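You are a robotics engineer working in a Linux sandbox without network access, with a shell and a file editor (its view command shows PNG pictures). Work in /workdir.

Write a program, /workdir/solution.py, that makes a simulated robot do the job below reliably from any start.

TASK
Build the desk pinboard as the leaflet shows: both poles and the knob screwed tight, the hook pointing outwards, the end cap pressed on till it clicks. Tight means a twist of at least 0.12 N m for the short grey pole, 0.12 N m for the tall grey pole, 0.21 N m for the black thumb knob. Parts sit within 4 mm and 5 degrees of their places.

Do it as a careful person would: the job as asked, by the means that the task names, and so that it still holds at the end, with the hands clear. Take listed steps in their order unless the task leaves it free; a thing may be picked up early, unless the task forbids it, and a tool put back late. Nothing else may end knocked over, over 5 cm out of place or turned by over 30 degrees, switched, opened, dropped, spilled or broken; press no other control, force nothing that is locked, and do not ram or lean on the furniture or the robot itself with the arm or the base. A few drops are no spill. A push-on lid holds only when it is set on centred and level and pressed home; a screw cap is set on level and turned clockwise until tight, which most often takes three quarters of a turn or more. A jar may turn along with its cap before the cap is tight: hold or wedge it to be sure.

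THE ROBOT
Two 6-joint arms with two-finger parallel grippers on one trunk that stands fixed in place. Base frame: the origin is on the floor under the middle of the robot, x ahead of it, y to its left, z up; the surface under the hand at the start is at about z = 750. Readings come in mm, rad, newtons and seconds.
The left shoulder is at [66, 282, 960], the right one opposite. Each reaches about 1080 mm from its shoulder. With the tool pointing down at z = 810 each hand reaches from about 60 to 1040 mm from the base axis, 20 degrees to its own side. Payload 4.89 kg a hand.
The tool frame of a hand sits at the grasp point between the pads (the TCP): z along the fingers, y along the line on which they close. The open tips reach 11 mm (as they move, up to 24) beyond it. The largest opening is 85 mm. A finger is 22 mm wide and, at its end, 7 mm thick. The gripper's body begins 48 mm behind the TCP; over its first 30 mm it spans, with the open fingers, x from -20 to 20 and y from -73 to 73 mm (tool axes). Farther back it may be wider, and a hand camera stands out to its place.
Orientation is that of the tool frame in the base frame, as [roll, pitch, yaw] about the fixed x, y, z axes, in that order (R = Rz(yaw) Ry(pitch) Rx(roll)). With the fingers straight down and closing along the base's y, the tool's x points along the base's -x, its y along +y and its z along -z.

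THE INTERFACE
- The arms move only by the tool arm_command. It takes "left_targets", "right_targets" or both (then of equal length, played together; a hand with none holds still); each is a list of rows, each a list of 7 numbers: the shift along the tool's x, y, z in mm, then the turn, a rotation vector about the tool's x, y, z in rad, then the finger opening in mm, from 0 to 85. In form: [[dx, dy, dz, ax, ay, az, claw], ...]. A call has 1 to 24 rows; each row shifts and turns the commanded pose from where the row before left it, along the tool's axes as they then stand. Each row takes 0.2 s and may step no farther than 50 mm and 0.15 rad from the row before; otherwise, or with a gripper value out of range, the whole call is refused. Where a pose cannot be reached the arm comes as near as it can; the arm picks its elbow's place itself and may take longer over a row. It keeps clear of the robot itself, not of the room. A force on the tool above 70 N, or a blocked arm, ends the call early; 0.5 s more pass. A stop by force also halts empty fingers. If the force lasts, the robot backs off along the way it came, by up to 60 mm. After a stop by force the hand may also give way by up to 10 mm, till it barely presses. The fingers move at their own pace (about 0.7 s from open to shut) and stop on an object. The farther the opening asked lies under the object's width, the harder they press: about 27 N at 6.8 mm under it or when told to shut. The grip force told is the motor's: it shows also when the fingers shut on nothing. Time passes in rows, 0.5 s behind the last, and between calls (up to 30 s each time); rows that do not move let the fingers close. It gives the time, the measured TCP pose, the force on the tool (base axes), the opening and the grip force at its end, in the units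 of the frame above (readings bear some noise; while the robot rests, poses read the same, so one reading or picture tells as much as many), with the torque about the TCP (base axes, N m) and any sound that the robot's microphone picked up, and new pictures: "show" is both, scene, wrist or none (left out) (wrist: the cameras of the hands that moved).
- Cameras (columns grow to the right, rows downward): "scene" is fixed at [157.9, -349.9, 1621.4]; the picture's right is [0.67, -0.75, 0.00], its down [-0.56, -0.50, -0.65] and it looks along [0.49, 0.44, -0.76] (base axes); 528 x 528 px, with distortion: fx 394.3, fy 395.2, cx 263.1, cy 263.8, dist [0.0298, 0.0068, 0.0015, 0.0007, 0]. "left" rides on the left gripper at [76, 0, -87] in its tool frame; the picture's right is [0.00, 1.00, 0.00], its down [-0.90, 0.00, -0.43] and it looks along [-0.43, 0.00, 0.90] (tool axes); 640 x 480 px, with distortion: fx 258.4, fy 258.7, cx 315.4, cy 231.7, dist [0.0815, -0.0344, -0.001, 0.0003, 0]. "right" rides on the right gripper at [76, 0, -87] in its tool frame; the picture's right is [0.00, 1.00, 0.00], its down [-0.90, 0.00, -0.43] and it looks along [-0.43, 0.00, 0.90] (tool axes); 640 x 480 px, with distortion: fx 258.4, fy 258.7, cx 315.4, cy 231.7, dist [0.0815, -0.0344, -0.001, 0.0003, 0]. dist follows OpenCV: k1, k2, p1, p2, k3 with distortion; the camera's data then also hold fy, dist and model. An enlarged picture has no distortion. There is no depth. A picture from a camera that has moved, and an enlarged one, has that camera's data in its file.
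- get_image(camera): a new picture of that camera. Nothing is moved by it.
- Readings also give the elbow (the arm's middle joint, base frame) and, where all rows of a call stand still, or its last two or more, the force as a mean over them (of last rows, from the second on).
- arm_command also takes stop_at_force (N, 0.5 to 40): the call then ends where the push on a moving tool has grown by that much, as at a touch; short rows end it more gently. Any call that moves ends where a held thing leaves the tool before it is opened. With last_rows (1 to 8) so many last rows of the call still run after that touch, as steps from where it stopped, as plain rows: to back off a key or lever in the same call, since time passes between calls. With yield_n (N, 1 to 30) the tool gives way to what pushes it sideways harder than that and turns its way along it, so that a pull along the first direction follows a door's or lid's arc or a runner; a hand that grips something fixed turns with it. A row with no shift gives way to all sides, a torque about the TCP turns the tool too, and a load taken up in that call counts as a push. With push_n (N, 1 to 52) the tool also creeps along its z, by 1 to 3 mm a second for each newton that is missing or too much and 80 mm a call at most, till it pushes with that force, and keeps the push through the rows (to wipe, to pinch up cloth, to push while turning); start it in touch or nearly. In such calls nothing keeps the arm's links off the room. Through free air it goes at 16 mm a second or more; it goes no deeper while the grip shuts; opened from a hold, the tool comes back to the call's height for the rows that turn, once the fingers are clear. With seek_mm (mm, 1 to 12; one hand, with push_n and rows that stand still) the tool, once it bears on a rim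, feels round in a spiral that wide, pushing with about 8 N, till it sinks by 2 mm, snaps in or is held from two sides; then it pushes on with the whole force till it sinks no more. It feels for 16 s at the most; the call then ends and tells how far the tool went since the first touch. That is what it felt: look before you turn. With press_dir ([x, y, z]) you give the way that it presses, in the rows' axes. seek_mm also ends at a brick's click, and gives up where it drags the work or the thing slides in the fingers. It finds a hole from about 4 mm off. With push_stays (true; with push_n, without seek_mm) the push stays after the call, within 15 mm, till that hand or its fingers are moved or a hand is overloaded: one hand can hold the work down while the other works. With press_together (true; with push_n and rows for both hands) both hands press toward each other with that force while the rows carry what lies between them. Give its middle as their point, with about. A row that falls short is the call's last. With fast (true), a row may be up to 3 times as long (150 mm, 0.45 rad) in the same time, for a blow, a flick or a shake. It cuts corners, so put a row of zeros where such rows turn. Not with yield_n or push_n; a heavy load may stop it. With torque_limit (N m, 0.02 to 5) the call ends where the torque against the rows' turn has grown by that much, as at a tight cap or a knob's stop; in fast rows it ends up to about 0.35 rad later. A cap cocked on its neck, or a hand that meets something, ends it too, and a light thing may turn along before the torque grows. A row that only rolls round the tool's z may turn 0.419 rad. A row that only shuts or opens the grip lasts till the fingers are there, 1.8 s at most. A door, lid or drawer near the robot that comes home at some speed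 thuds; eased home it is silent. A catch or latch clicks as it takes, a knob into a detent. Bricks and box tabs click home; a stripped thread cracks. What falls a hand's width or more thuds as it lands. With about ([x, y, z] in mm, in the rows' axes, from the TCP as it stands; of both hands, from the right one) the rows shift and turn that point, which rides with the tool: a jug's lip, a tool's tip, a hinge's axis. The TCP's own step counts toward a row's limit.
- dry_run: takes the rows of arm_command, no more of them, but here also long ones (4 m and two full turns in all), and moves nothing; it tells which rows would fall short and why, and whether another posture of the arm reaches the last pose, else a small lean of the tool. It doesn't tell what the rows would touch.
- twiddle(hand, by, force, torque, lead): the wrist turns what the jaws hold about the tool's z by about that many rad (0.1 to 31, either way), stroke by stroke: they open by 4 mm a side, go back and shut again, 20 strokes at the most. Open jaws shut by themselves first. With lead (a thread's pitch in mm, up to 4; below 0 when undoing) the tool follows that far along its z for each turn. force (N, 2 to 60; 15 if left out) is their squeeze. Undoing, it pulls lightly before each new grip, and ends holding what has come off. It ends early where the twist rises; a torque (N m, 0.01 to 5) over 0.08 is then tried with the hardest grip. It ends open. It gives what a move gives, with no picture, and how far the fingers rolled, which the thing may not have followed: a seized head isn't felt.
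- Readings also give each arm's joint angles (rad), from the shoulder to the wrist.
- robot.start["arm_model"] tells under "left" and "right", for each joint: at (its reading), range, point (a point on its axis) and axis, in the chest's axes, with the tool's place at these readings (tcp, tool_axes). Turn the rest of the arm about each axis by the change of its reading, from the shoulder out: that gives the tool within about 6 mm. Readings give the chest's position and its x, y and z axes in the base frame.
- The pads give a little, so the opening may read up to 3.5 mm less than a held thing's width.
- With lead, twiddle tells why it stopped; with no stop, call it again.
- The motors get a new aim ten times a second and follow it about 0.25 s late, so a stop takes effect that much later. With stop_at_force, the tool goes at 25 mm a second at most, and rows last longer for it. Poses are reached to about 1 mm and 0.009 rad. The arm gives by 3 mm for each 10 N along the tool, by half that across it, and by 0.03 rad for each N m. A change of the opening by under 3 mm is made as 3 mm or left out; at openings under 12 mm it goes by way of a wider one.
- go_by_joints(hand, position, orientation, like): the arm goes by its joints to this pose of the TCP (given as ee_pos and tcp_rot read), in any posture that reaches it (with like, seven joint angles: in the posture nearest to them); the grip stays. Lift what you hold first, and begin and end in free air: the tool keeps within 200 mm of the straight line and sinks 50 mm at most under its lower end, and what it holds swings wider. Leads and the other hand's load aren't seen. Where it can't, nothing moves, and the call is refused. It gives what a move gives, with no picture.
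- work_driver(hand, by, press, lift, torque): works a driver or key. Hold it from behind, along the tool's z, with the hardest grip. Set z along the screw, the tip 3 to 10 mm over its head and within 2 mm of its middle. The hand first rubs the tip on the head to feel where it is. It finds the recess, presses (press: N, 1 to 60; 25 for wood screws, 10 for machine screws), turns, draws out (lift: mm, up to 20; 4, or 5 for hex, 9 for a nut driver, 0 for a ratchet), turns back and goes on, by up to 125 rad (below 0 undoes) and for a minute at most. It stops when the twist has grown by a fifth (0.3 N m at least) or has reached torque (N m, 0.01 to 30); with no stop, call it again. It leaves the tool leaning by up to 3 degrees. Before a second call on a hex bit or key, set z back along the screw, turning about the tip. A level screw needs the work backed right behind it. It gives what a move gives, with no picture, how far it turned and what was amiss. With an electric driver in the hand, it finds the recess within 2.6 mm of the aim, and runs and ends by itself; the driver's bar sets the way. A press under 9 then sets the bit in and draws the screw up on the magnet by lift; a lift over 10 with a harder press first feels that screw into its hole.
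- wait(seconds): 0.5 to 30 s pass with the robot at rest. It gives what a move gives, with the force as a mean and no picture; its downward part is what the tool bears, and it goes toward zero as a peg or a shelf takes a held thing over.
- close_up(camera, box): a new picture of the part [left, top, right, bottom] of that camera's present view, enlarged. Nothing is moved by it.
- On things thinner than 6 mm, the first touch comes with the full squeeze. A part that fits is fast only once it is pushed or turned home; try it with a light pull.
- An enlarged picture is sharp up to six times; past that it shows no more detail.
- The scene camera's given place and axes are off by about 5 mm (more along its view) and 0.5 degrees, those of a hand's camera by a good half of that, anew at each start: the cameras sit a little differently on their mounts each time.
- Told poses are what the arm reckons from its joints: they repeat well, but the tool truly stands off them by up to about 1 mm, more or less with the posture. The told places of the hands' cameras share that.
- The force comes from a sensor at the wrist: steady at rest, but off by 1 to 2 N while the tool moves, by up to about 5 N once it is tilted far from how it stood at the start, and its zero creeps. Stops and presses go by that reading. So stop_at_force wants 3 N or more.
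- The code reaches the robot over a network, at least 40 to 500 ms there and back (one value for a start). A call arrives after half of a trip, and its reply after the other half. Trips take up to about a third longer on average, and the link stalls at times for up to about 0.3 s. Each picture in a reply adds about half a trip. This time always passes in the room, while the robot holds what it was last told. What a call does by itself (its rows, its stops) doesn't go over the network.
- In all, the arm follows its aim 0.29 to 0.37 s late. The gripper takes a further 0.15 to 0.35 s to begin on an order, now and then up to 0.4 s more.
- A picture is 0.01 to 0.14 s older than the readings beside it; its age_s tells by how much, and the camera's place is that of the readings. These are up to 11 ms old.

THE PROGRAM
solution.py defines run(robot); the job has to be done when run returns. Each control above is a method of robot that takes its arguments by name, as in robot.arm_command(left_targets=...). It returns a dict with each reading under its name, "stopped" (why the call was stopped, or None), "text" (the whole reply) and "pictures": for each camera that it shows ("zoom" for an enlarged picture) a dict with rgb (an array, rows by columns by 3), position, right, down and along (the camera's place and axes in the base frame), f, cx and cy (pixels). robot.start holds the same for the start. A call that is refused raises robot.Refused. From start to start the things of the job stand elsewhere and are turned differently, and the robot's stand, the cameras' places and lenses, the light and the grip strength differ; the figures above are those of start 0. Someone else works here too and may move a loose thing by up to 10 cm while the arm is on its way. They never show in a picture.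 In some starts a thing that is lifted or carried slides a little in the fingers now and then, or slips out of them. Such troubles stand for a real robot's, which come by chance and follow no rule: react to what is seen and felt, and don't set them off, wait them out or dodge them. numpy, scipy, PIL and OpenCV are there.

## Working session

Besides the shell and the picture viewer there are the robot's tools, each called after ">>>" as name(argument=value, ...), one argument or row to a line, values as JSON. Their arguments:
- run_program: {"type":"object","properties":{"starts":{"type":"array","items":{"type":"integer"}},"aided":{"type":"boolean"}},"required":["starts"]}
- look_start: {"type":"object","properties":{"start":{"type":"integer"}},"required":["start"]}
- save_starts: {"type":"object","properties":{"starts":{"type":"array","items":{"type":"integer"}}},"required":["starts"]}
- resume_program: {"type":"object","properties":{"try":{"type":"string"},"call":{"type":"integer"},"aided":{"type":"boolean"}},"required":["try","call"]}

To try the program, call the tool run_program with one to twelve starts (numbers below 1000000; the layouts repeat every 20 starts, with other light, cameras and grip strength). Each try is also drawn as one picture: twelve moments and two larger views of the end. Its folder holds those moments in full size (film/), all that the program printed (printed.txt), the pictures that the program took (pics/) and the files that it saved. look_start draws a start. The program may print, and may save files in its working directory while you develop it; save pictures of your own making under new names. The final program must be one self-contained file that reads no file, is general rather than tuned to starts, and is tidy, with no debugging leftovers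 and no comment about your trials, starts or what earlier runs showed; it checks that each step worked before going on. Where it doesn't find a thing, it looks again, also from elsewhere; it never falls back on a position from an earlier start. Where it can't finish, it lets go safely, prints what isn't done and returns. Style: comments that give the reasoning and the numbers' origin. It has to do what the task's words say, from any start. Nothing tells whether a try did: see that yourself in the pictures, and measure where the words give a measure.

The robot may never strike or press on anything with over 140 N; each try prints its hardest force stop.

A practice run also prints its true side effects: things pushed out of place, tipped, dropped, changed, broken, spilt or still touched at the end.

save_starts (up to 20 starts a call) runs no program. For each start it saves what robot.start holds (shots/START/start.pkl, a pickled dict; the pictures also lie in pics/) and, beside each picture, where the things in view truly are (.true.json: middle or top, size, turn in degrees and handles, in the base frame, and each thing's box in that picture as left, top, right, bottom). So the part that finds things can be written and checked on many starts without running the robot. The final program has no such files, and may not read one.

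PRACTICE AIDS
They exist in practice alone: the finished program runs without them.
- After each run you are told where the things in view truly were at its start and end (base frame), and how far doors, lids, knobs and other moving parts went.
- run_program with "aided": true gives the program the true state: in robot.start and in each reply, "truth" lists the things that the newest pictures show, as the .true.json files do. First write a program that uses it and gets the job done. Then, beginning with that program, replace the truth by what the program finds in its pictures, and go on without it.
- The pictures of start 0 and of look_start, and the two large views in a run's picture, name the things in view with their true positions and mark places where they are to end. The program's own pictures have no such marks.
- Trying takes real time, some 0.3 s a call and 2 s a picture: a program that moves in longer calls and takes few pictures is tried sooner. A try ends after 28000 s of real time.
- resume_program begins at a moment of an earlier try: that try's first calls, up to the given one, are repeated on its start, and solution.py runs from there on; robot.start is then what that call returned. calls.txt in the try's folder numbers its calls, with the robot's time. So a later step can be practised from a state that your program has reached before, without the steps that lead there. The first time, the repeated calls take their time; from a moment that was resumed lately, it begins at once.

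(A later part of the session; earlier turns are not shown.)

```bash
cd /workdir && cat src/30_fit.py src/45_scan.py
```

```text
# ======================================================================================
# Pictures, and fitting a thing's edges to them
# ======================================================================================

def camera_pose(picture):
    axes = np.array([picture["right"], picture["down"], picture["along"]]).T
    return frame(picture["position"], Rotation.from_matrix(axes).as_matrix())


class View:
    """An enlarged picture (these have no distortion) and the place of its camera."""

    def __init__(self, picture, mount, screens=()):
        self.rgb = np.asarray(picture["rgb"])
        self.f, self.centre = picture["f"], np.array([picture["cx"], picture["cy"]])
        self.told = camera_pose(picture)
        self.pose = self.told @ mount
        self.screens = list(screens)   # bodies that may be in the way, such as the fingers
        self._slopes = {}

    @property
    def eye(self):
        return self.pose[:3, 3]

    def behind(self, bodies):
        """The same view, with these bodies in the way as well."""
        view = copy(self)
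        view.screens = self.screens + bodies
        return view

    def project(self, points):
        local = (points - self.eye) @ self.pose[:3, :3]
        return self.f * local[..., :2] / np.maximum(local[..., 2:], 1.0) + self.centre

    def shows(self, points, margin=4):
        pixels = self.project(points)
        size = np.array(self.rgb.shape[1::-1])
        inside = ((pixels > margin) & (pixels < size - 1 - margin)).all(-1)
        return inside & ~hidden(points, self.eye, self.screens)

    def scale(self, point):
        """Pixels to the mm at this point."""
        return self.f / max((point - self.eye) @ self.pose[:3, 2], 20.0)

    def edge_strength(self, pixels, normals, blur):
        """The colour step across edges with these normals, along one row of pixels each."""
        if blur not in self._slopes:
            smooth = cv2.GaussianBlur(self.rgb.astype(np.float32), (0, 0), blur)
            gain = 2.5 * math.hypot(blur, 1) / 8   # so that a clean step reads as its height
            self._slopes[blur] = [smooth] + [cv2.Sobel(smooth, -1, *axis, scale=gain)
                                             for axis in ((1, 0), (0, 1))]
        level, dx, dy = (sample(image, pixels) for image in self._slopes[blur])
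        nx, ny = normals[:, 0, None, None], normals[:, 1, None, None]
        across, along = (np.sqrt((slope ** 2).mean(-1))
                         for slope in (dx * nx + dy * ny, dy * nx - dx * ny))
        # As a share of the brightness there, an edge is as strong in the shade as in the light.
        return np.maximum(across - along, 0) / (level.mean((1, 2))[:, None] + 20)


def sample(image, pixels):
    pixels = pixels.astype(np.float32)
    return cv2.remap(image, pixels[..., 0], pixels[..., 1], cv2.INTER_LINEAR,
                     borderMode=cv2.BORDER_REPLICATE)


class Edges:
    """The points on a thing's edges that one view should show, for a guess of its pose."""

    def __init__(self, view, solids, pose, spacing=5):
        self.view = view
        self.scale = view.scale(apply(pose, (solids[0].low + solids[0].high) / 2))
        eye = apply(inverse(pose), view.eye)
        pieces = [piece for solid in solids if solid.edges
                  for piece in solid.outline(eye, max(spacing / self.scale, 0.7))]
        local, ways = (np.vstack(column) for column in zip(*pieces))
        seen = ~hidden(local, eye, [(np.eye(4), solids)]) & view.shows(apply(pose, local))
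        self.local = local[seen]
        self.pixels = view.project(apply(pose, self.local))
        ways = view.project(apply(pose, self.local + 0.1 * ways[seen])) - self.pixels
        self.normals = unit(ways[:, ::-1] * [1, -1] + 1e-12)

    def __len__(self):
        return len(self.local)

    def slopes(self, pose_of, values):
        """How far each point moves across its edge, in pixels, for each of the values."""
        columns = []
        for step in 1e-4 * np.eye(len(values)):
            moved = self.view.project(apply(pose_of(values + step), self.local))
            columns.append(((moved - self.pixels) * self.normals).sum(-1) / 1e-4)
        return np.array(columns).T

    def profile(self, reach, blur):
        """Edge strength along each point's normal, and the offsets that it was read at."""
        offsets = np.arange(-math.ceil(reach) - 1, math.ceil(reach) + 1.1, 0.5)
        pixels = self.pixels[:, None] + offsets[:, None] * self.normals[:, None]
        return self.view.edge_strength(pixels, self.normals, blur), offsets

    def match(self, reach):
        """The offset to the likeliest edge within reach pixels, and a weight for it."""
        strength, offsets = self.profile(reach, 1.2)
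        before, here, after = strength[:, :-2], strength[:, 1:-1], strength[:, 2:]
        peaks = np.where((here >= before) & (here > after), clear_edge(here), 0)
        best = (peaks * np.exp(-(offsets[1:-1] / reach) ** 2)).argmax(1)
        a, b, c, weight = (m[np.arange(len(self)), best] for m in (before, here, after, peaks))
        return offsets[best + 1] + 0.25 * (c - a) / np.maximum(2 * b - a - c, 1e-6), weight


def clear_edge(strength):
    """0 for grain (steps of 1 or 2 %), toward 1 for a clear edge (from about 10 %)."""
    return strength ** 2 / (strength ** 2 + 0.05 ** 2)


Fit = namedtuple("Fit", "pose support count")


def fit(solids, guess, views, spread, about=None):
    """Move a thing from the guess till its edges lie on those in the views.

    spread: how far off the guess may be, in three shifts and three turns along the axes
    of the frame `about` (the room's axes at the thing's origin if left out). The result's
    support is the share of the `count` edge points in view that found an edge.
    """
    about = frame(guess[:3, 3]) if about is None else about
    spread = np.array(spread, float)
    free = np.eye(6)[spread > 0] * spread
    rest = inverse(about) @ guess

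    def pose_of(values):
        return about @ twist(values @ free) @ rest

    def edges_at(values, spacing=5):
        found = (Edges(view, solids, pose_of(values), spacing) for view in views)
        return [edges for edges in found if len(edges) > 3]

    values = np.zeros(len(free))
    for share in (1, 0.25):   # the search is linear, so it is made again round its first result
        values = values + share * coarse_search(
            edges_at(values, 8), lambda step: pose_of(values + share * step), len(free))
    for reach_mm, reach_px in ((1.5, 4), (1.0, 3), (0.6, 2.5), (0.4, 2), (0.4, 2)):
        normal, pull = np.eye(len(free)), -values
        for edges in edges_at(values):
            reach = max(reach_mm * edges.scale, reach_px)
            offset, weight = edges.match(reach)
            slopes = edges.slopes(pose_of, values)
            # Neighbouring points share their errors, so each counts as good to 3 pixels.
            weight = weight / (1 + (2 * offset / reach) ** 2) / 3 ** 2
            normal += slopes.T @ (slopes * weight[:, None])
            pull += slopes.T @ (offset * weight)
        values = values + np.linalg.solve(normal, pull)
    hits = []
    for edges in edges_at(values):
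        tolerance = max(0.5 * edges.scale, 1.5)
        offset, weight = edges.match(tolerance)
        hits.extend(weight * (np.abs(offset) < tolerance))
    return Fit(pose_of(values), float(np.mean(hits)) if hits else 0.0, len(hits))


def coarse_search(all_edges, pose_of, size):
    """Try many poses within the spread, so that no edge locks on to its neighbour."""
    values = np.zeros(size)
    tables = []
    for edges in all_edges:
        slopes = edges.slopes(pose_of, values)
        reach = min(np.abs(slopes).sum(1).max(), 150)
        blur = float(np.clip(round(0.5 * edges.scale), 1.2, 3))
        strength, offsets = edges.profile(reach, blur)
        tables.append((slopes, clear_edge(strength), offsets))
    if not tables:
        return values
    random = np.random.default_rng(0)
    trials = np.vstack([values, random.uniform(-1, 1, (3000, size)), random.normal(0, 0.25, (1000, size))])
    for scatter in (0.2, 0.1, 0.05, 0.025, 0):
        score = 0
        for slopes, clear, offsets in tables:
            index = np.rint((trials @ slopes.T - offsets[0]) * 2).astype(int)
            score = score + clear[np.arange(len(clear)), np.clip(index, 0, len(offsets) - 1)].sum(1)
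        best = trials[np.argsort(-score * (1 - 0.03 * (trials ** 2).mean(1)))[:50]]
        trials = np.vstack([best, (best + random.normal(0, scatter, (25, 50, size))).reshape(-1, size)])
    return best[0]


def calibrate(solids, pose, views, mount):
    """Find how a hand's camera truly sits, from views of one thing at several wrist turns.

    Turning the wrist swings the camera round the tool's true axis, which shows where that
    axis lies in the camera's frame; the thing's known size gives the distance. Returns the
    mount's correction, the thing's pose and the remaining error in pixels.
    """
    # The mount is off by about 3 mm and 0.3 degrees; the arm's reckoning tilts the desk a bit.
    spread = np.array([3, 3, 3, 0.006, 0.006, 0.006, 10, 10, 0.01, 0.002, 0.002, 0.05])
    matches = []
    for view in views:
        own = fit(solids, pose, [view], (8, 8, 3, 0.004, 0.004, 0.03))
        edges = Edges(view, solids, own.pose)
        offset, weight = edges.match(2.5)
        matches.append((view, edges, edges.pixels + offset[:, None] * edges.normals, weight))

    def poses_of(values):
        step = values * spread
        return twist(step[:6]), frame(pose[:3, 3]) @ twist(step[6:]) @ frame(axes=pose[:3, :3])

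    def errors(values):
        correction, thing = poses_of(values)
        result = []
        for view, edges, found, _ in matches:
            view.pose = view.told @ mount @ correction
            result.append(((view.project(apply(thing, edges.local)) - found) * edges.normals).sum(1))
        return np.concatenate(result)

    values, weight = np.zeros(12), np.concatenate([match[3] for match in matches])
    for tolerance in (20, 5, 1, 1, 1):
        error = errors(values)
        slopes = np.array([errors(values + step) - error for step in 1e-4 * np.eye(12)]).T / 1e-4
        weighted = slopes.T * weight / (1 + (error / tolerance) ** 2) / 3 ** 2
        values -= np.linalg.solve(weighted @ slopes + np.eye(12), weighted @ error + values)
    error = np.abs(errors(values))
    correction, thing = poses_of(values)
    return mount @ correction, thing, float(np.median(error[weight > 0.5]))


# ======================================================================================
# Finding things by their colours, in several views at once
# ======================================================================================

# How each colour differs from the desk beside it, and by how much that varies: in the
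# logarithms of green, of red over green and of blue over green. Light and colour cast
# cancel out in these differences.
COLOURS = {
    "desk": ((0, 0, 0), (0.45, 0.016, 0.022)),
    "slate": ((-0.23, -0.09, 0.17), (0.14, 0.025, 0.03)),
    "black": ((-0.85, -0.075, 0.135), (0.22, 0.03, 0.045)),
    "grey": ((-0.17, -0.055, 0.04), (0.2, 0.03, 0.03)),
    "cream": ((0.33, -0.055, 0.1), (0.2, 0.025, 0.025)),
    "wood": ((0.1, 0.08, -0.15), (0.3, 0.03, 0.045)),
    "pink": ((-0.08, 0.23, 0.08), (0.25, 0.04, 0.03)),
    "teal": ((-0.3, -0.7, 0.13), (0.45, 0.25, 0.06)),
    "purple": ((-0.7, 0.03, 0.5), (0.45, 0.05, 0.15)),
    "blue": ((-0.2, -0.37, 0.63), (0.35, 0.08, 0.1)),
    "yellow": ((0.45, -0.06, -0.78), (0.3, 0.07, 0.15)),
}
VOXEL = 4.0   # mm; a quarter of the thinnest thing that is looked for


class Tints:
    """The colours of one view. `patch` is a box round a piece of the desk top."""

    def __init__(self, view, patch):
        self.view = view
        red, green, blue = cv2.split(np.log(cv2.GaussianBlur(view.rgb.astype(np.float32), (0, 0), 1) + 8))
        tints = np.dstack([green, red - green, blue - green])
        rows, columns = np.mgrid[1.5:green.shape[0]:4, 1.5:green.shape[1]:4]
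        slopes = (np.c_[columns.ravel(), rows.ravel()] - view.centre) / view.f
        rays = np.c_[slopes, np.ones(len(slopes))] @ view.pose[:3, :3].T
        self.ground = view.eye + rays * (view.eye[2] - TABLE) / np.maximum(-rays[:, 2:], 0.1)
        self.open = ~self.covered(view.screens)
        on_desk = self.mask(patch.distance(self.ground) < 1) & self.open
        # The desk's hue is the commonest on the patch; it is warmer than most things on it.
        hues = tints[on_desk][::7, 1:]
        hue = np.array([np.percentile(hues[:, 0], 65), np.percentile(hues[:, 1], 35)])
        for _ in range(6):
            hue = np.average(hues, 0, np.exp(-((hues - hue) ** 2).sum(1) / 0.03 ** 2) + 1e-9)
        tints[..., 1:] -= hue
        bare = (on_desk & (np.linalg.norm(tints[..., 1:], axis=2) < 0.04)).astype(np.float32)
        tints -= (cv2.GaussianBlur(tints * bare[..., None], (0, 0), 25) + 0.01 * tints[bare > 0].mean(0)) / (
            cv2.GaussianBlur(bare, (0, 0), 25)[..., None] + 0.01)
        self.tints, self._matches = tints, {}

    def mask(self, flags):
        """From the coarse grid of rays to the picture's pixels."""
        height, width = self.view.rgb.shape[:2]
        return cv2.resize(flags.reshape(-1, width // 4).astype(np.float32), (width, height)) > 0

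    def covered(self, bodies):
        return self.mask(hidden(self.ground, self.view.eye, bodies))

    def likeness(self, colour):
        middle, tolerance = np.float32(COLOURS[colour])
        return np.exp(-0.5 * (((self.tints - middle) / tolerance) ** 2).sum(2))

    def match(self, colour):
        """For each pixel 0 to 1: whether it has this colour rather than the desk's or any other."""
        if colour not in self._matches:
            like = self.likeness(colour)
            self._matches[colour] = like / (like + 0.03 + (0 if colour == "desk" else self.likeness("desk")))
        return self._matches[colour]


def inner_points(thing):
    """For each of a thing's colours, points a little under its surface."""
    points = np.random.default_rng(0).uniform(thing.hull.low, thing.hull.high, (40000, 3))
    solids = [solid for solid in thing.solids if solid.colour]
    distances = np.array([solid.distance(points) for solid in solids])
    colours = np.array([solid.colour for solid in solids])[distances.argmin(0)]
    under_skin = np.abs(distances.min(0) + 2.5) < 1.5
    return {colour: points[(colours == colour) & under_skin][:200] for colour in set(colours)}


def ring_points(thing, rest):
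    """Points on the desk 4 to 10 mm round a thing that rests in this way, in its own frame."""
    corners = apply(rest, thing.hull.skin(1000))
    grid = np.mgrid[tuple(slice(a - 12, b + 12, 2) for a, b in zip(corners.min(0)[:2], corners.max(0)))]
    points = np.c_[grid.reshape(2, -1).T, np.full(grid[0].size, -1)]
    bare = ~hidden(points, 1e6 * UP, [(rest, thing.solids)])
    away = 2 * cv2.distanceTransform(np.uint8(bare).reshape(grid[0].shape), cv2.DIST_L2, 5).ravel()
    return apply(inverse(rest), np.random.default_rng(0).permutation(points[(away > 4) & (away < 10)])[:200])


class Scan:
    """The space over the desk, seen from several places.

    A point inside a thing has that thing's colour in every view; a point beside it has not.
    """

    def __init__(self, views, top, patch=None):
        self.views = views
        self.tints = [Tints(view, patch or top) for view in views]
        self.low = np.array([*(top.low[:2] - 20), TABLE + VOXEL / 2])
        self.size = np.array([*np.ceil((top.high - top.low + 40)[:2] / VOXEL), 60], int)
        self.bare = self.votes("desk", TABLE)[0].max(0)   # where any view shows the desk

    def votes(self, colour, height):
        """For each view and each cell at this height: whether it shows the colour, and whether it counts."""
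        layers = []
        for tints in self.tints:
            view = tints.view
            to_camera = view.pose[:3, :3].T @ np.c_[VOXEL * np.eye(3)[:, 1::-1], [*self.low[:2], height] - view.eye]
            lens = np.array([[view.f, 0, view.centre[0]], [0, view.f, view.centre[1]], [0, 0, 1]])
            layers.append([cv2.warpPerspective(image, lens @ to_camera, tuple(self.size[1::-1]),
                                               flags=cv2.WARP_INVERSE_MAP | cv2.INTER_LINEAR)
                           for image in (tints.match(colour) * tints.open, np.float32(tints.open))])
        return np.array(layers).swapaxes(0, 1)

    def volume(self, colour):
        """The share of the views that show this colour, for each cell of the space."""
        levels = (self.votes(colour, self.low[2] + VOXEL * k).sum(1) for k in range(self.size[2]))
        return np.dstack([shown / (counted + 0.3) for shown, counted in levels])

    def cells(self, places):
        cells = np.clip(np.rint((places - self.low) / VOXEL).astype(int), 0, self.size - 1)
        return tuple(np.moveaxis(cells, -1, 0))

    def desk_top(self):
        """The box round the largest piece of desk colour."""
        bare = cv2.morphologyEx(np.uint8(self.bare > 0.5), cv2.MORPH_OPEN, np.ones((7, 7)))
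        pieces = cv2.connectedComponentsWithStats(bare)[2][1:]
        if not len(pieces) or pieces[:, 4].max() * VOXEL ** 2 < 300 ** 2:
            raise Setback("the desk is not in view")
        column, row, width, depth, _ = pieces[pieces[:, 4].argmax()]
        corner = self.low[:2] + VOXEL * np.array([row, column])
        return Box(*zip(corner, corner + VOXEL * np.array([depth - 1, width - 1])), (TABLE, TABLE))

    def explain(self, thing):
        """Take the pixels that show a thing out of the search for the next ones."""
        for tints in self.tints:
            cover = cv2.dilate(np.uint8(tints.covered([thing.body])), np.ones((3, 3))) > 0
            if thing.solids is not LEAFLET:   # which has pictures of all the parts on it
                cover &= sum(tints.match(solid.colour) for solid in thing.solids if solid.colour) > 0.2
            tints.open = tints.open & ~cover

    def judge(self, thing):
        """A function that tells for poses of the thing, up to 1, whether its colours are
        seen there, with bare desk round it."""
        groups = [(points, self.volume(colour)) for colour, points in inner_points(thing).items()]

        def score(poses, ring, use=None):
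            def mean(points, table):
                places = points[:use] @ poses[:, :3, :3].transpose(0, 2, 1) + poses[:, None, :3, 3]
                return table[self.cells(places)[:table.ndim]].mean(1)
            return np.mean([mean(*group) for group in groups], 0) * (0.3 + 0.7 * mean(ring, self.bare))
        return score

    def candidates(self, thing, judge, rest, count=3):
        """The best few poses for a thing that rests on the desk in this way."""
        rest = shifted(rest, apply(rest, thing.middle) * [-1, -1, 0])
        score = partial(judge, ring=ring_points(thing, rest))
        places = self.low + VOXEL * np.mgrid[5:self.size[0] - 5:2, 5:self.size[1] - 5:2, :1].reshape(3, -1).T
        shortlist = []
        for yaw in thing.yaws if thing.yaw_shows(rest) else [0]:
            poses = np.tile(frame(TABLE * UP, turn(z=yaw)) @ rest, (len(places), 1, 1))
            poses[:, :2, 3] += places[:, :2]
            shortlist.append(poses[np.argsort(-score(poses, use=10))[:200]])
        poses = np.vstack(shortlist)
        poses, found = poses[np.argsort(-score(poses))], []
        while len(poses) and len(found) < count:
            found.append(polish(score, poses[0], thing.middle))
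            poses = poses[np.linalg.norm((poses - poses[0])[:, :3] @ [*thing.middle, 1], axis=1) > 30]
        return found


def polish(score, pose, middle):
    """Climb to the best pose nearby, by ever smaller random steps."""
    random = np.random.default_rng(0)
    for share in (1, 1, 0.6, 0.6, 0.3, 0.3, 0.15):
        about = frame(apply(pose, middle))
        trials = np.array([pose] + [about @ twist(step) @ inverse(about) @ pose
                                    for step in random.normal(0, share, (60, 6)) * (5, 5, 0, 0, 0, 0.06)])
        pose = trials[score(trials).argmax()]
    return pose
```

```bash
cd /workdir && cat src/40_arm.py src/50_plan.py
```

```text
# ======================================================================================
# An arm, its gripper and its camera
# ======================================================================================

# Lengths from robot.start["arm_model"]: the upper arm, the forearm, the link between the
# last two wrist joints, the TCP's distance from them, and how far the tool runs inward of
# the plane in which the arm bends.
UPPER_ARM, FOREARM, WRIST_LINK, TOOL, OFFSET = 425.0, 392.0, 100.0, 242.0, 134.0
REACH = UPPER_ARM + FOREARM - 10   # never quite stretched
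TRUNK = 200.0                      # the wrist stays this far ahead of the robot's middle
ROLL_LIMIT = 2.98                  # the last joint ends at 3.05


class Setback(Exception):
    """A step did not work; it may be tried again."""


class Arm:
    def __init__(self, robot, hand):
        self.robot, self.hand = robot, hand
        self.side = 1 if hand == "left" else -1
        self.root = np.add(robot.start["chest position"], robot.start["arm_model"][hand]["point"][0])
        self.read(robot.start)
        self.aim, self.opening = self.pose, 85.0
        self.lens = robot.start["pictures"][hand]
        self.camera = inverse(self.pose) @ camera_pose(self.lens)   # in the tool's frame, as told
        self.mount = np.eye(4)                                      # its correction
        self.touching = False
        self.part, self.in_hand, self.held = None, None, None       # what it holds, how, how wide

    # ---- geometry ----

    def wrist(self, place, axis):
        """For a tool at this place along this axis: the wrist's middle, the way in which
        the arm reaches out, the way to its left, and the way of the wrist's link."""
        middle = place - TOOL * axis
        x, y = (middle - self.root)[:2]
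        bearing = math.atan2(y, x) + self.side * math.asin(min(OFFSET / math.hypot(x, y), 1))
        ahead = np.array([math.cos(bearing), math.sin(bearing), 0])
        left = np.cross(UP, ahead)
        return middle, ahead, left, unit(np.cross(axis, left))

    def roll(self, pose):
        """The last joint's angle."""
        link = self.wrist(pose[:3, 3], pose[:3, 2])[3]
        return math.atan2(link @ pose[:3, 1], -link @ pose[:3, 0])

    def rolled(self, place, axis, roll):
        """The tool's pose at this place, along this axis, with the last joint at this angle."""
        link = self.wrist(place, axis)[3]
        return frame(place, np.array([-link, np.cross(link, axis), axis]).T @ turn(z=roll))

    def balls(self, pose):
        """Centres and radii of balls that fill the arm's links; None if out of reach."""
        middle, ahead, left, link = self.wrist(pose[:3, 3], pose[:3, 2])
        inward, bend = -self.side * left, middle - WRIST_LINK * link
        out, up = (bend - self.root) @ ahead, (bend - self.root) @ UP
        span = math.hypot(out, up)
        if not 250 < span < REACH or min(bend[0], middle[0]) < TRUNK or abs(self.roll(pose)) > ROLL_LIMIT:
            return None
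        rise = math.atan2(up, out) + math.acos((UPPER_ARM ** 2 + span ** 2 - FOREARM ** 2)
                                               / (2 * UPPER_ARM * span))
        elbow = self.root + UPPER_ARM * (math.cos(rise) * ahead + math.sin(rise) * UP)
        # The radii are the housings' as pictures show them, and 8 mm to spare.
        links = [(self.root + 138 * inward, elbow + 138 * inward, 66),
                 (elbow + 138 * inward, elbow + 7 * inward, 66),
                 (elbow + 7 * inward, bend - 127 * inward, 50),
                 (bend - 150 * inward, bend, 48),
                 (bend - 20 * link, middle, 48),
                 (middle - 20 * pose[:3, 2], middle + 60 * pose[:3, 2], 48)]
        pieces = [np.linspace([*a, r], [*b, r], int(np.linalg.norm(b - a) / 25) + 2) for a, b, r in links]
        return np.vstack(pieces)[:, :3], np.vstack(pieces)[:, 3]

    def bodies(self, pose, spare=0.0):
        """The arm with its tool at this pose, as the other arm has to mind it."""
        links = self.balls(pose)
        return ([(pose, gripper(self.width) + [CAMERA_HOUSING])]
                + ([(np.eye(4), [Balls(links[0], links[1] + spare)])] if links else []))

    def facing(self, point, bearing, dip, distance):
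        """The tool's pose from which the camera sees the point 8 degrees off the fingers' way,
        in the middle of the field that they leave free."""
        eye = point - distance * (turn(z=bearing) @ turn(y=dip))[:, 0]
        axes = turn(z=bearing) @ turn(y=dip + 0.14 - math.pi / 2) @ DOWN
        return frame(eye - axes @ self.camera[:3, 3], axes)

    # ---- moving ----

    def read(self, reply):
        angles = reply[self.hand + "_tcp_rot"]
        self.pose = frame(reply[self.hand + "_ee_pos"], Rotation.from_euler("xyz", angles).as_matrix())
        self.width = reply[self.hand + "_gripper_width"]
        self.force = np.array(reply[self.hand + "_ft_force"])
        self.reply = reply

    def rows(self, poses):
        """The command that leads the aim through the poses."""
        rows = []
        for pose in poses:
            step, self.aim = inverse(self.aim) @ pose, pose
            rows.append([*map(float, [*step[:3, 3], *rotvec(step[:3, :3]), self.opening])])
        return {self.hand + "_targets": rows}

    def follow(self, poses, **options):
        """Play one row for each pose; returns why the arm stopped early, or None."""
        for first in range(0, len(poses), 24):
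            self.read(self.robot.arm_command(**self.rows(poses[first:first + 24]), **options))
            stopped = self.reply["stopped"]
            miss = self.pose[:3, 3] - self.aim[:3, 3]
            if stopped and "on the row's line" in stopped:   # a touch, always on an upright way
                self.aim = raised(self.aim, miss[2])
            elif stopped or "push_n" in options:
                self.aim = self.pose
            elif np.linalg.norm(miss) > 8:
                self.aim, stopped = self.pose, "it fell short"
            elif not options and not self.touching:
                self.resync(miss)
            if stopped:
                return stopped
        return None

    def resync(self, miss):
        """Keep self.aim on the robot's own aim, from which the rows count.

        The arm stands up to 0.45 mm (each way) and 0.005 rad off its aim; more is drift.
        """
        self.aim = shifted(self.aim, miss * (1 if np.linalg.norm(miss) > 1 else 0.2))
        if np.linalg.norm(rotvec(self.aim[:3, :3].T @ self.pose[:3, :3])) > 0.011:
            self.aim = frame(self.aim[:3, 3], self.pose[:3, :3])

    def move(self, pose, step=30, **options):
        return self.follow(between(self.aim, pose, step) + [pose], **options)

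    def lift(self, by, step=15):
        return self.move(raised(self.aim, by), step)

    def feel_down(self, by, step=2.5, force=6):
        """Go down till something is touched; short rows keep the touch gentle."""
        return self.move(raised(self.aim, -by), step, stop_at_force=force)

    def height(self, goal):
        """How far the held part is aimed over this goal."""
        return (self.aim @ self.in_hand - goal)[2, 3]

    def weigh(self):
        """The mean force and torque on the tool while it rests."""
        self.read(self.robot.wait(seconds=0.5))
        return np.array([self.force, self.reply[self.hand + "_ft_torque"]])

    def grip(self, opening):
        self.opening = min(opening, 85.0)
        self.follow([self.aim] * 3)

    def check_hold(self):
        if self.part and abs(self.width - self.held) > 2:
            raise Setback(f"the {self.part.name} has slipped out of its grip")

    # ---- looking ----

    def look(self, points, margin=12):
        """An enlarged picture that frames the points, as far as the camera sees them."""
        local = apply(inverse(self.pose @ self.camera), points)
        slopes = local[:, :2] / np.maximum(local[:, 2:], 20)
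        # The lens's first term of distortion is all that matters for framing.
        slopes *= 1 + self.lens["dist"][0] * np.minimum((slopes ** 2).sum(1, keepdims=True), 1)
        size = np.array(self.lens["rgb"].shape[1::-1])
        pixels = np.clip(self.lens["f"] * slopes + [self.lens["cx"], self.lens["cy"]], 0, size)
        low, high = pixels.min(0) - margin, pixels.max(0) + margin
        box = size * np.clip(((high - low) / size).max(), 1 / 6, 1)   # sharp up to six times
        corner = np.clip((low + high - box) / 2, 0, size - box)
        reply = self.robot.close_up(camera=self.hand, box=[*map(round, [*corner, *(corner + box)])])
        return View(reply["pictures"]["zoom"], self.mount, [(self.pose, gripper(self.width))])


def between(start, end, step):
    """Poses on the straight way, at most step mm and 0.14 rad (a row's limit is 0.15) apart."""
    shift, swing = end[:3, 3] - start[:3, 3], rotvec(start[:3, :3].T @ end[:3, :3])
    count = math.ceil(max(np.linalg.norm(shift) / step, np.linalg.norm(swing) / 0.14, 1e-3))
    return [frame(start[:3, 3] + share * shift, start[:3, :3] @ turn(*(share * swing)))
            for share in np.arange(1, count + 1) / count]

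# ======================================================================================
# Planning: grips, routes and viewpoints that keep the whole arm clear of the room
# ======================================================================================

@lru_cache(None)
def hand_balls(opening):
    """Points on the hand, and the room that each wants: 0.5 mm at the tips, more further up."""
    solids = gripper(opening) + [CAMERA_HOUSING]
    points = np.vstack([solid.skin(7 if solid.high[2] > -10 else 13) for solid in solids])
    return points, 0.5 + 0.04 * (tip_reach(opening) - points[:, 2])


def clearance(arm, pose, opening, bodies, within, load=None):
    """The gaps between the bodies and the arm, with a load's points in the tool's frame."""
    links = arm.balls(pose)
    if links is None:
        return np.array([-np.inf])
    points, radii = hand_balls(round(opening))
    if load is not None:
        points, radii = np.vstack([points, load]), np.r_[radii, np.zeros(len(load))]
    return gaps(np.vstack([apply(pose, points), links[0]]), np.r_[radii, links[1]], bodies, within)


def crowding(arm, poses, opening, bodies, load=None):
    """0 where all the poses leave 12 mm of room, up to 1 for each tight spot, inf at a touch."""
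    worst = 0.0
    for pose in poses:
        room = clearance(arm, pose, opening, bodies, 12.0, load)
        if room.min() < 0:
            return math.inf
        worst = max(worst, ((1 - room / 12) ** 2).sum())
    return worst


def cheapest(options, extra_cost, limit=math.inf):
    """Of (cost, option) pairs, the one with the least cost once the dear extra is added."""
    best = (limit, None)
    for cost, option in sorted(options, key=lambda pair: pair[0]):
        if cost >= best[0]:
            break
        cost += extra_cost(option)
        if cost < best[0]:
            best = (cost, option)
    return best


def strain(arm, pose):
    """A cost for awkward poses: the tool far from upright, rolled far, or on the other side."""
    slant = math.acos(np.clip(-pose[2, 2], -1, 1))
    if slant > 1.0 or arm.balls(pose) is None:
        return math.inf
    return 0.6 * slant + 0.1 * abs(arm.roll(pose)) + np.linalg.norm(pose[:3, 3] - arm.root) / 2000


def best_spin(arm, spins, at, grip, lift, opening, bodies, limit=math.inf):
    """The cost and the pose of a part at `at`, turned as suits the hand that comes down on it."""
    options = [(strain(arm, at @ spin @ grip), at @ spin) for spin in spins]
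    heights = np.linspace(0, lift, int(lift / 40) + 2)
    return cheapest(options, lambda pose: crowding(
        arm, [raised(pose @ grip, height) for height in heights], opening, bodies), limit)


def pulled_in(arm, pose):
    """The pose, drawn toward the shoulder till the arm reaches it."""
    for _ in range(30):
        if arm.balls(pose) is not None:
            break
        pose = shifted(pose, 10 * unit((arm.root - pose[:3, 3]) * [1, 1, 0]))
    return pose


def way_through(arm, stops, step):
    """Poses from stop to stop; the last joint turns evenly, so it never runs into its end."""
    poses = [stops[0]]
    for start, end in zip(stops, stops[1:]):
        rolls = arm.roll(start), arm.roll(end)
        count = int(abs(rolls[1] - rolls[0]) / 0.8) + 1
        for share in np.arange(1, count + 1) / count:
            mix = start + share * (end - start)
            poses += between(poses[-1], arm.rolled(mix[:3, 3], unit(mix[:3, 2]),
                                                   np.interp(share, (0, 1), rolls)), step)
    return poses[1:]


def route(arm, start, goal, bodies, load=None):
    """Stops on a way to the goal: straight if there is 25 mm of room, else up and over."""
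    def room_at(pose):
        return clearance(arm, pose, arm.opening, bodies, 25.0, load).min()

    def shortfall(poses):
        """How much room is missing; near its ends a way cannot have more than they have."""
        worst = 0.0
        for pose in poses:
            wanted = min([25.0] + [room + 0.15 * np.linalg.norm((pose - end)[:3, 3]) - 2
                                   for end, room in ends])
            room = room_at(pose)
            if room < min(wanted, 2):
                return math.inf
            worst = max(worst, wanted - room)
        return 30 * worst

    ends = [(pose, room_at(pose)) for pose in (start, goal)]
    options = [[start, goal]]
    for rise, pull in product(range(0, 321, 40), (0, 120)):
        level = max(start[2, 3], goal[2, 3]) + rise
        first, last = (pulled_in(arm, raised(pose, level - pose[2, 3])) for pose in (start, goal))
        half_way = way_through(arm, [first, last], 40)
        middle = half_way[len(half_way) // 2]
        toward_home = unit(np.array([350, 150 * arm.side, level]) - middle[:3, 3])
        options.append([start, first, shifted(middle, pull * toward_home), last, goal])
    lengths = [np.linalg.norm(np.diff(np.array(stops)[:, :3, 3], axis=0), axis=1).sum()
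               for stops in options]
    _, stops = cheapest(zip(lengths, options), lambda stops: shortfall(way_through(arm, stops, 20)))
    return stops
```

```bash
cd /workdir && cat src/60_job.py src/65_fork.py src/70_build.py
```

```text
# ======================================================================================
# The desk as the robot knows it, and moving about in it
# ======================================================================================

HOVER = 55.0   # lifts a pole out of its block, and brings the finger tips over any part
SIGHT = 25.0   # a part waits so high over a rim: clear of the stud, and with the rim in view


class Desk:
    def __init__(self, robot):
        self.robot = robot
        self.arms = [Arm(robot, "left"), Arm(robot, "right")]
        self.base, self.parts = Thing("base", BASE), kit()
        self.others, self.walls = [], []
        self.built = []     # the parts that are on the pinboard
        self.refused = []   # places that an arm would not go to

    def bodies(self, *without):
        for arm in self.arms:
            if arm.part:
                arm.part.pose = arm.pose @ arm.in_hand
        return [thing.body for thing in [self.base] + self.parts + self.others
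                if thing.pose is not None and thing not in without]

    def obstacles(self, arm, *without):
        other = self.other(arm)
        return self.bodies(arm.part, *without) + self.walls + other.bodies(other.aim, 10)

    def other(self, arm):
        return self.arms[arm is self.arms[0]]

    def goal(self, part):
        return self.base.pose @ part.place

    def move_board(self, pose):
        change = pose @ inverse(self.base.pose)
        for thing in [self.base] + self.built:
            thing.pose = change @ thing.pose

    # ---- moving ----

    def home(self, arm):
        """Where an arm waits: high, short of the desk, with its camera on the desk's middle."""
        return frame((400, 370 * arm.side, 1200), turn(z=-0.85 * arm.side) @ turn(y=-0.45) @ DOWN)

    def way(self, arm, start, goal):
        """The stops on a clear way, by way of the arm's home if need be; None if there is none."""
        bodies, home = self.obstacles(arm), self.home(arm)
        load = apply(arm.in_hand, skin(arm.part.solids, 12)) if arm.part else None
        stops = route(arm, start, goal, bodies, load)
        if stops is None:
            there, back = route(arm, start, home, bodies, load), route(arm, home, goal, bodies, load)
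            stops = there and back and there + back[1:]
        return stops

    def go(self, arm, goal):
        if np.linalg.norm((goal - arm.aim)[:3] * [50, 50, 50, 1]) < 3:
            return
        stops = self.way(arm, arm.aim, goal)
        if stops is None:
            raise Setback(f"the {arm.hand} arm has no clear way")
        stopped = arm.follow(way_through(arm, stops, 25 if arm.part else 40) + [goal])
        arm.check_hold()
        if stopped:
            self.refused.append(goal[:3, 3])
            raise Setback(f"the {arm.hand} arm stopped on its way: {stopped}")

    def park(self, arm):
        self.go(arm, self.home(arm))

    def travel(self, arm, goal, opening=None):
        """Go there with the other arm out of the way, and with the fingers no wider than need be."""
        self.park(self.other(arm))
        if opening is not None and opening < arm.opening:
            arm.grip(opening)
        self.go(arm, goal)
        if opening is not None and opening > arm.opening:
            arm.grip(opening)

    # ---- measuring ----

    def view(self, arm, points):
        view = arm.look(points)
        view.screens += self.other(arm).bodies(self.other(arm).pose)
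        return view

    def fit(self, solids, guess, views, subjects, spread, about=None):
        """Fit the subjects' solids to views in which all other things may hide something."""
        return fit(solids, guess, [view.behind(self.bodies(*subjects)) for view in views], spread, about)

    def measure(self, arm, thing, guess, spread):
        view = self.view(arm, apply(guess, thing.hull.skin(40)))
        return self.fit(thing.solids, guess, [view], [thing], spread)

    def measure_loose(self, arm, part):
        """Look whether a loose part is still where it was, and exactly where."""
        lean = 0.03 if part.solids in (SHORT_POLE, TALL_POLE, PANEL) else 0
        found = self.measure(arm, part, part.pose, (6, 6, 1, lean, lean, 0 if part.round else 0.04))
        if found.support < 0.55:
            return False
        part.pose = found.pose
        return True

    def lookouts(self, arm, rim, subjects, keep_clear=()):
        """Two poses from which this arm's camera sees a rim well, from different sides."""
        points = rim + np.array(list(product((-9, 9), (-9, 9), (2, SIGHT))))
        other = self.other(arm)
        screens = self.bodies(*subjects) + other.bodies(other.aim)
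        bodies = self.obstacles(arm) + list(keep_clear)
        options = []
        for bearing, dip, distance in product(np.radians(range(-135, 136, 15)), (0.5, 0.75, 1.05),
                                              (260, 340, 450, 600)):
            pose = arm.facing(points.mean(0), bearing, dip, distance)
            cost = 0.3 * strain(arm, pose) + 0.5 * dip + distance / 900
            if (cost < math.inf and clearance(arm, pose, arm.opening, bodies, 40.0).min() >= 30
                    and all(np.linalg.norm(pose[:3, 3] - place) > 60 for place in self.refused)):
                eye = (pose @ arm.camera)[:3, 3]
                options.append((cost + 4 * hidden(points, eye, screens).mean(), unit(rim - eye), pose))
        while len(options) > 1:
            pair = min(combinations(options, 2), key=lambda pair: (
                pair[0][0] + pair[1][0] + 2 * (pair[0][1] @ pair[1][1]) ** 2))
            poses = sorted((option[2] for option in pair), key=lambda pose: np.linalg.norm(pose - arm.aim))
            barred = next((end for start, end in zip([arm.aim] + poses, poses)
                           if self.way(arm, start, end) is None), None)
            if barred is None:
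                return poses
            options = [option for option in options if option[2] is not barred]
        raise Setback("there is no room to look")

    def landmarks(self, part):
        """What the part goes on to, and its solids in the pinboard's frame."""
        marks = [other for other in self.built if other is not part and (
            other.solids is LEDGE if part.solids is CUP else other.solids in (SHORT_POLE, TALL_POLE))]
        solids = [moved(solid, mark.place[:3, 3]) for mark in marks for solid in mark.solids]
        return (marks, solids) if part.solids is CUP else ([self.base] + marks, BASE + solids)

    def see_board(self, arm, part, rim):
        """A close view of a rim, and the change that puts the board in it where it is known to be."""
        marks, solids = self.landmarks(part)
        views = [self.view(arm, points) for points in
                 (apply(self.base.pose, hull(solids).skin(40)), rim + Box(*[(-35, 35)] * 3).skin(70))]
        found = self.fit(solids, self.base.pose, views, marks, (5, 5, 3, 0.004, 0.004, 0.02), frame(rim))
        if found.support < 0.45:
            raise Setback("the base is not where it was")
        return views[1], self.base.pose @ inverse(found.pose)

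    def sight(self, witness, part, rim, lookouts, spread, about):
        """Measure a part against a rim on the board, from both lookouts.

        Both are seen in the same pictures, so the errors of arms and cameras cancel.
        """
        views, holder = [], self.other(witness)
        # In a grip the panel is as much thinner, rings and all, as the fingers have closed.
        squash = np.diag([1, min(holder.width / 12, 1) if holder.part and part.solids is PANEL else 1, 1, 1])
        for pose in sorted(lookouts, key=lambda pose: np.linalg.norm(pose - witness.aim)):
            self.go(witness, pose)
            close, correction = self.see_board(witness, part, rim)
            for view in (close, self.view(witness, apply(part.pose, part.hull.skin(40)))):
                view.pose = correction @ view.pose
                views.append(view)
        found = self.fit(part.solids, part.pose @ squash, views, [part], spread, about)
        if found.support < 0.45:
            raise Setback(f"the {part.name} is not seen where it should be")
        return found.pose @ inverse(squash)


class Fork:
    """Lowers the panel on to the poles without squeezing it.

    A grip squashes the felt panel, rings and all, and then they don't go over the poles.
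    So the other hand's open fingers carry it from below, like a fork, while the hand that
    brought it only keeps it upright. Its own weight takes it down, so nothing can be forced.
    """

    def __init__(self, desk, guide, goal):
        self.desk, self.guide, self.arm, self.panel = desk, guide, desk.other(guide), guide.part
        self.goal = goal
        self.shift = np.zeros(3)   # of both hands, in the pinboard's frame
        self.height = self.panel.gates[0].height - 1
        self.top = None            # the guide's pose, if the panel were at its place

    def pose(self, height):
        """The fork under the panel at this height. It comes from the robot's side, and tips
        as it sinks, to keep its camera off the desk."""
        ahead = self.goal[:3, 1] * np.sign(self.goal[0, 1])
        pitch = np.interp(height, (40, 75, 150), (0.7, 0.45, 0.1))
        axes = turn(z=math.atan2(ahead[1], ahead[0])) @ turn(y=pitch - math.pi / 2) @ DOWN
        # The panel's near edge lies on the fingers' sides, 15 mm from their tips.
        edge = apply(self.goal, (-6, 0, height)) - 5 * ahead
        return frame(edge - axes @ [-11, 0, tip_reach(85) - 15], axes)

    def ride(self, height, step=3.0, wiggle=0.0):
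        """Take both hands to this height. The wiggle goes to and fro, since a circling
        one would walk the panel round the first pole."""
        beats = [(1, 0), (1, 0), (-1, 0), (-1, 0), (0, 0), (0, 1), (0, 1), (0, -1), (0, -1), (0, 0)]
        heights = np.linspace(self.height, height, math.ceil(abs(height - self.height) / step) + 2)[1:]
        shifts = [self.shift + [*(wiggle * np.array(beats[k % 10])), 0] for k in range(len(heights) - 1)]
        rows = [(self.goal[:3, :3] @ shift, h) for shift, h in zip(shifts + [self.shift], heights)]
        for first in range(0, len(rows), 24):
            chunk = rows[first:first + 24]
            reply = self.desk.robot.arm_command(
                **self.guide.rows([shifted(self.top, shift + h * UP) for shift, h in chunk]),
                **self.arm.rows([shifted(self.pose(h), shift) for shift, h in chunk]), stop_at_force=15)
            for arm in (self.guide, self.arm):
                arm.read(reply)
                if reply["stopped"]:
                    arm.aim = arm.pose
            if reply["stopped"]:
                raise Setback("a hand met something while lowering the panel")
        self.height = height

    def rings(self, spread):
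        """Where the fork's camera sees the two lower rings, from where they should be."""
        desk, guess = self.desk, raised(self.goal, self.height)
        view = desk.view(self.arm, apply(guess, self.panel.hull.skin(40)))
        self.panel.pose = guess
        marks, solids = desk.landmarks(self.panel)
        board = desk.fit(solids, desk.base.pose, [view], marks, (3, 3, 2, 0, 0, 0.004), guess)
        view.pose = desk.base.pose @ inverse(board.pose) @ view.pose
        found = desk.fit(PANEL, guess, [view], [self.panel], spread, guess @ frame((STUD, 0, 0)))
        rings = np.array([(STUD, 0, 0), (-STUD, 0, 0)])
        return apply(inverse(guess) @ found.pose, rings) - rings, found.support

    def lower(self):
        guide, arm, gates = self.guide, self.arm, self.panel.gates
        guide.feel_down(guide.height(self.goal) - self.height - 2.5)
        guide.check_hold()
        arm.grip(85)
        under = raised(self.pose(self.height), -12)
        self.desk.go(arm, under @ frame((0, 0, -45)))
        arm.touching = True
        arm.move(under, 10)
        arm.move(self.pose(self.height), 3)
        guide.grip(12.5)
        guide.part, self.top = None, raised(guide.aim, -self.height)
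        for gate in gates:
            for wiggle in (0.5, 1.0, 1.5, 2.0, 2.5):
                self.ride(min(gate.height + 4, gates[0].height - 1 + 5 * (wiggle > 0.5)))
                for _ in range(3 if gate is gates[1] else 0):
                    (_, off), support = self.rings((0.6, 0.6, 2, 0.02, 0.01, 0.05))
                    if support < 0.6 or abs(off[1]) < 1:
                        break
                    self.shift[1] -= np.clip(0.55 * off[1], -3, 3)
                    self.ride(self.height)
                self.ride(max(gate.height - 10, 38), 0.5, wiggle)
                off, support = self.rings((1, 1, 9, 0.01, 0.05, 0.01))
                if support > 0.6 and off[:, 2].max() < 3.5:
                    break
            else:
                raise Setback("a ring of the panel does not go over its pole")
        # The fork can't go lower than the tray. A touch of the pads (about 1.5 N) takes over.
        guide.grip(16)
        guide.grip(11.2)
        arm.move(arm.aim @ frame((0, 0, -60)), 5)
        guide.feel_down(self.height + 3)
        guide.grip(24)
        guide.touching = arm.touching = False
        self.panel.pose = self.goal
        self.desk.built.append(self.panel)


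# ======================================================================================
# The job
# ======================================================================================

# The holes have 0.6 to 1 mm of play. Where two tries at the measured place fail, the
# next ones go round it.
PECKS = [(0, 0)] * 2 + [(radius * math.cos(2.4 * k), radius * math.sin(2.4 * k))
                        for k, radius in enumerate(np.linspace(0.6, 1.6, 8))]
LEANS = np.radians([0, 10, -10, 20, -20, 30, -30, 40, -40, 50, -50])


def wide(hold):
    """The opening with which the fingers come down round a part."""
    return min(hold.width + 22, 85)


class Job(Desk):
    # ---- taking a part ----

    def choose(self, part):
        """The arm, the hold, the grip and the part's turn that suit both ends of its way."""
        chosen = {}

        def cost(option):
            arm, hold, lean = option
            grip, bodies = grip_pose(hold, lean), self.obstacles(arm, part)
            points = apply(grip, hand_balls(round(hold.width) + 4)[0])
            if min(solid.distance(points).min() for solid in part.solids) < 0.5:
                return math.inf
            take, start = best_spin(arm, part.spins, part.pose, grip, HOVER, wide(hold), bodies)
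            if start is None:
                return math.inf
            put, _ = best_spin(arm, part.fits, self.goal(part), grip, part.gates[0].height + SIGHT,
                               hold.width + 12, bodies)
            chosen[option] = arm, hold, grip, start
            return take + put

        options = [(abs(lean) * (3 if part.twist else 1), (arm, hold, lean))
                   for arm, hold, lean in product(self.arms, part.holds, LEANS)]
        _, option = cheapest(options, cost)
        if option is None:
            raise Setback(f"no grip on the {part.name} is in reach and clear of the room")
        return chosen[option]

    def take(self, part):
        for _ in range(4):
            arm, hold, grip, part.pose = self.choose(part)
            planned = part.pose
            self.travel(arm, raised(planned @ grip, HOVER), wide(hold))
            if not self.measure_loose(arm, part):
                self.search(part)
            elif np.linalg.norm((part.pose - planned)[:3, 3]) < 6:
                break
        else:
            raise Setback(f"the {part.name} does not stay where it was seen")
        arm.move(raised(part.pose @ grip, HOVER - 10))
        if arm.feel_down(HOVER - 10, 5):
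            arm.lift(HOVER)
            raise Setback(f"the fingers met something on their way to the {part.name}")
        arm.grip(0)
        if abs(arm.width - hold.width) > 4:
            arm.grip(wide(hold))
            arm.lift(HOVER)
            raise Setback(f"the fingers did not close on the {part.name}")
        # Closing has drawn the part to the middle between the pads.
        arm.part, arm.in_hand, arm.held = part, inverse(arm.pose) @ part.pose, arm.width
        arm.in_hand[1, 3] = inverse(grip)[1, 3]
        arm.lift(HOVER, 12)
        arm.check_hold()
        return arm

    # ---- putting it on ----

    def put_on(self, arm):
        """Bring the held part down on its place as far as it goes by itself."""
        part, grip, gate = arm.part, inverse(arm.in_hand), arm.part.gates[0]
        over = gate.height + SIGHT
        _, goal = best_spin(arm, part.fits, self.goal(part), grip, over, arm.width + 12, self.obstacles(arm))
        if goal is None:
            raise Setback(f"the {part.name} cannot be brought to its place as it is held")
        self.travel(arm, raised(goal @ grip, over))
        arm.touching = True
        rim = apply(raised(goal, gate.height), gate.point)
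        lookouts = self.lookouts(self.other(arm), rim, [part], arm.bodies(goal @ grip, 10))
        for peck in PECKS:
            self.line_up(arm, shifted(goal, (*peck, 0)), gate, rim, lookouts)
            if part.solids is PANEL:
                return Fork(self, arm, goal).lower()
            free = arm.weigh()
            if self.pass_rim(arm, goal, gate.height, free):
                return self.lower(arm, goal, free)
            arm.lift(max(gate.height + 8 - arm.height(goal), 3), 3)
        raise Setback(f"the {part.name} does not find its way over the rim")

    def line_up(self, arm, goal, gate, rim, lookouts):
        """Bring the held part's hole over its rim, and the part square to its place.

        The arm rounds its turns to 0.009 rad, which is 1.7 mm at the tall pole's foot. So
        the last correction is a mere shift, taken from pictures made after the last turn.
        """
        part = arm.part
        for last in (False, False, True):
            # A part that slides does so along the pads, or turns between them.
            spread = (10, 3, 12, 0.015, 0.12, 0 if part.round else 0.03)
            seen = self.sight(self.other(arm), part, rim, lookouts, spread, arm.pose)
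            arm.in_hand = inverse(arm.pose) @ seen
            if last or np.linalg.norm(rotvec(seen[:3, :3].T @ goal[:3, :3])) < 0.009:
                break
            arm.move(raised(goal, arm.height(goal)) @ inverse(arm.in_hand), 5)
            arm.check_hold()
        miss = apply(goal, gate.point) - apply(seen, gate.point)
        arm.move(frame(arm.pose[:3, 3] + miss * [1, 1, 0], arm.aim[:3, :3]), 5)
        arm.check_hold()

    def pass_rim(self, arm, goal, height, free):
        """Feel the way past a rim in small steps; False if the part lands on it."""
        if arm.feel_down(arm.height(goal) - height):
            return False
        while arm.height(goal) > height - 4:
            arm.follow([raised(arm.aim, -1.5)])
            force, torque = arm.weigh() - free
            if force[2] > 3 or np.linalg.norm(torque[:2]) > 0.25:
                return False
        return True

    def lower(self, arm, goal, free):
        """Go on down to the seat. Where the part rubs, give way: 0.15 mm to the newton."""
        while arm.feel_down(arm.height(goal) + 2) and arm.height(goal) > arm.part.proud + 1.5:
            before = arm.height(goal)
            arm.lift(2)
            arm.move(shifted(arm.aim, 0.15 * (arm.weigh() - free)[0] * [1, 1, 0]))
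            if arm.feel_down(4, 2) and arm.height(goal) > before - 0.7:
                break
        arm.check_hold()
        self.let_go(arm)

    def let_go(self, arm):
        part = arm.part
        part.pose = arm.pose @ arm.in_hand
        arm.part, arm.touching = None, False
        self.built.append(part)
        arm.grip(arm.width + 12)

    def back_off(self, arm):
        arm.lift(HOVER)
        self.park(self.other(arm))
        self.park(arm)

    # ---- making it fast ----

    def screw(self, arm, part):
        """Turn the part till it takes half as much again as the task asks for."""
        for _ in range(6):
            arm.read(self.robot.twiddle(hand=arm.hand, by=31, force=15, torque=1.5 * part.twist, lead=1))
            arm.aim, arm.opening = arm.pose, arm.width
            if arm.reply["stopped"]:
                break
        arm.grip(arm.width + 6)

    def regrip(self, part):
        """Put open fingers round a standing part, along its axis."""
        hold, grip = part.holds[0], grip_pose(part.holds[0], 0)
        at = raised(self.goal(part), part.proud / 2)
        options = [best_spin(arm, part.spins, at, grip, HOVER, wide(hold), self.obstacles(arm, part)) + (arm,)
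                   for arm in self.arms]
        _, at, arm = min(options, key=lambda option: option[0])
        if at is None:
            raise Setback(f"no hand gets straight down on the {part.name}")
        self.travel(arm, raised(at @ grip, HOVER), wide(hold))
        found = self.measure(arm, part, at, (3, 3, 3, 0.04, 0.04, 0))
        centre = apply(found.pose, (0, 0, hold.floor)) - hold.floor * UP
        arm.move(raised(frame(centre, at[:3, :3]) @ grip, HOVER - 10))
        arm.feel_down(HOVER - 10, 5)
        return arm

    def press(self, arm, part):
        top = apply(self.goal(part), (0, 0, 20))
        arm.lift(35)
        arm.grip(0)
        arm.move(frame(top + [0, 0, 14] - 24 * arm.aim[:3, 2], arm.aim[:3, :3]))
        arm.feel_down(16, 2)
        for push in (20, 35, 50):
            arm.follow([arm.aim] * 10, push_n=push, press_dir=[*map(float, -arm.aim[2, :3])])

    def fit_on(self, part):
        arm = self.take(part)
        self.put_on(arm)
        if part.twist:
            if arm.pose[2, 2] > -0.995:
                self.back_off(arm)
                arm = self.regrip(part)
            self.screw(arm, part)
        if part.solids is CAP:
            self.press(arm, part)
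        self.back_off(arm)
        part.pose = self.goal(part)
        rim = apply(part.pose, (0, 0, 5))
        witness = self.arms[int(rim[1] < 0)]
        part.pose = self.sight(witness, part, rim, self.lookouts(witness, rim, [part]),
                               (2, 2, 8, 0.02, 0.02, 0 if part.round else 0.1), None)
        self.park(witness)
```

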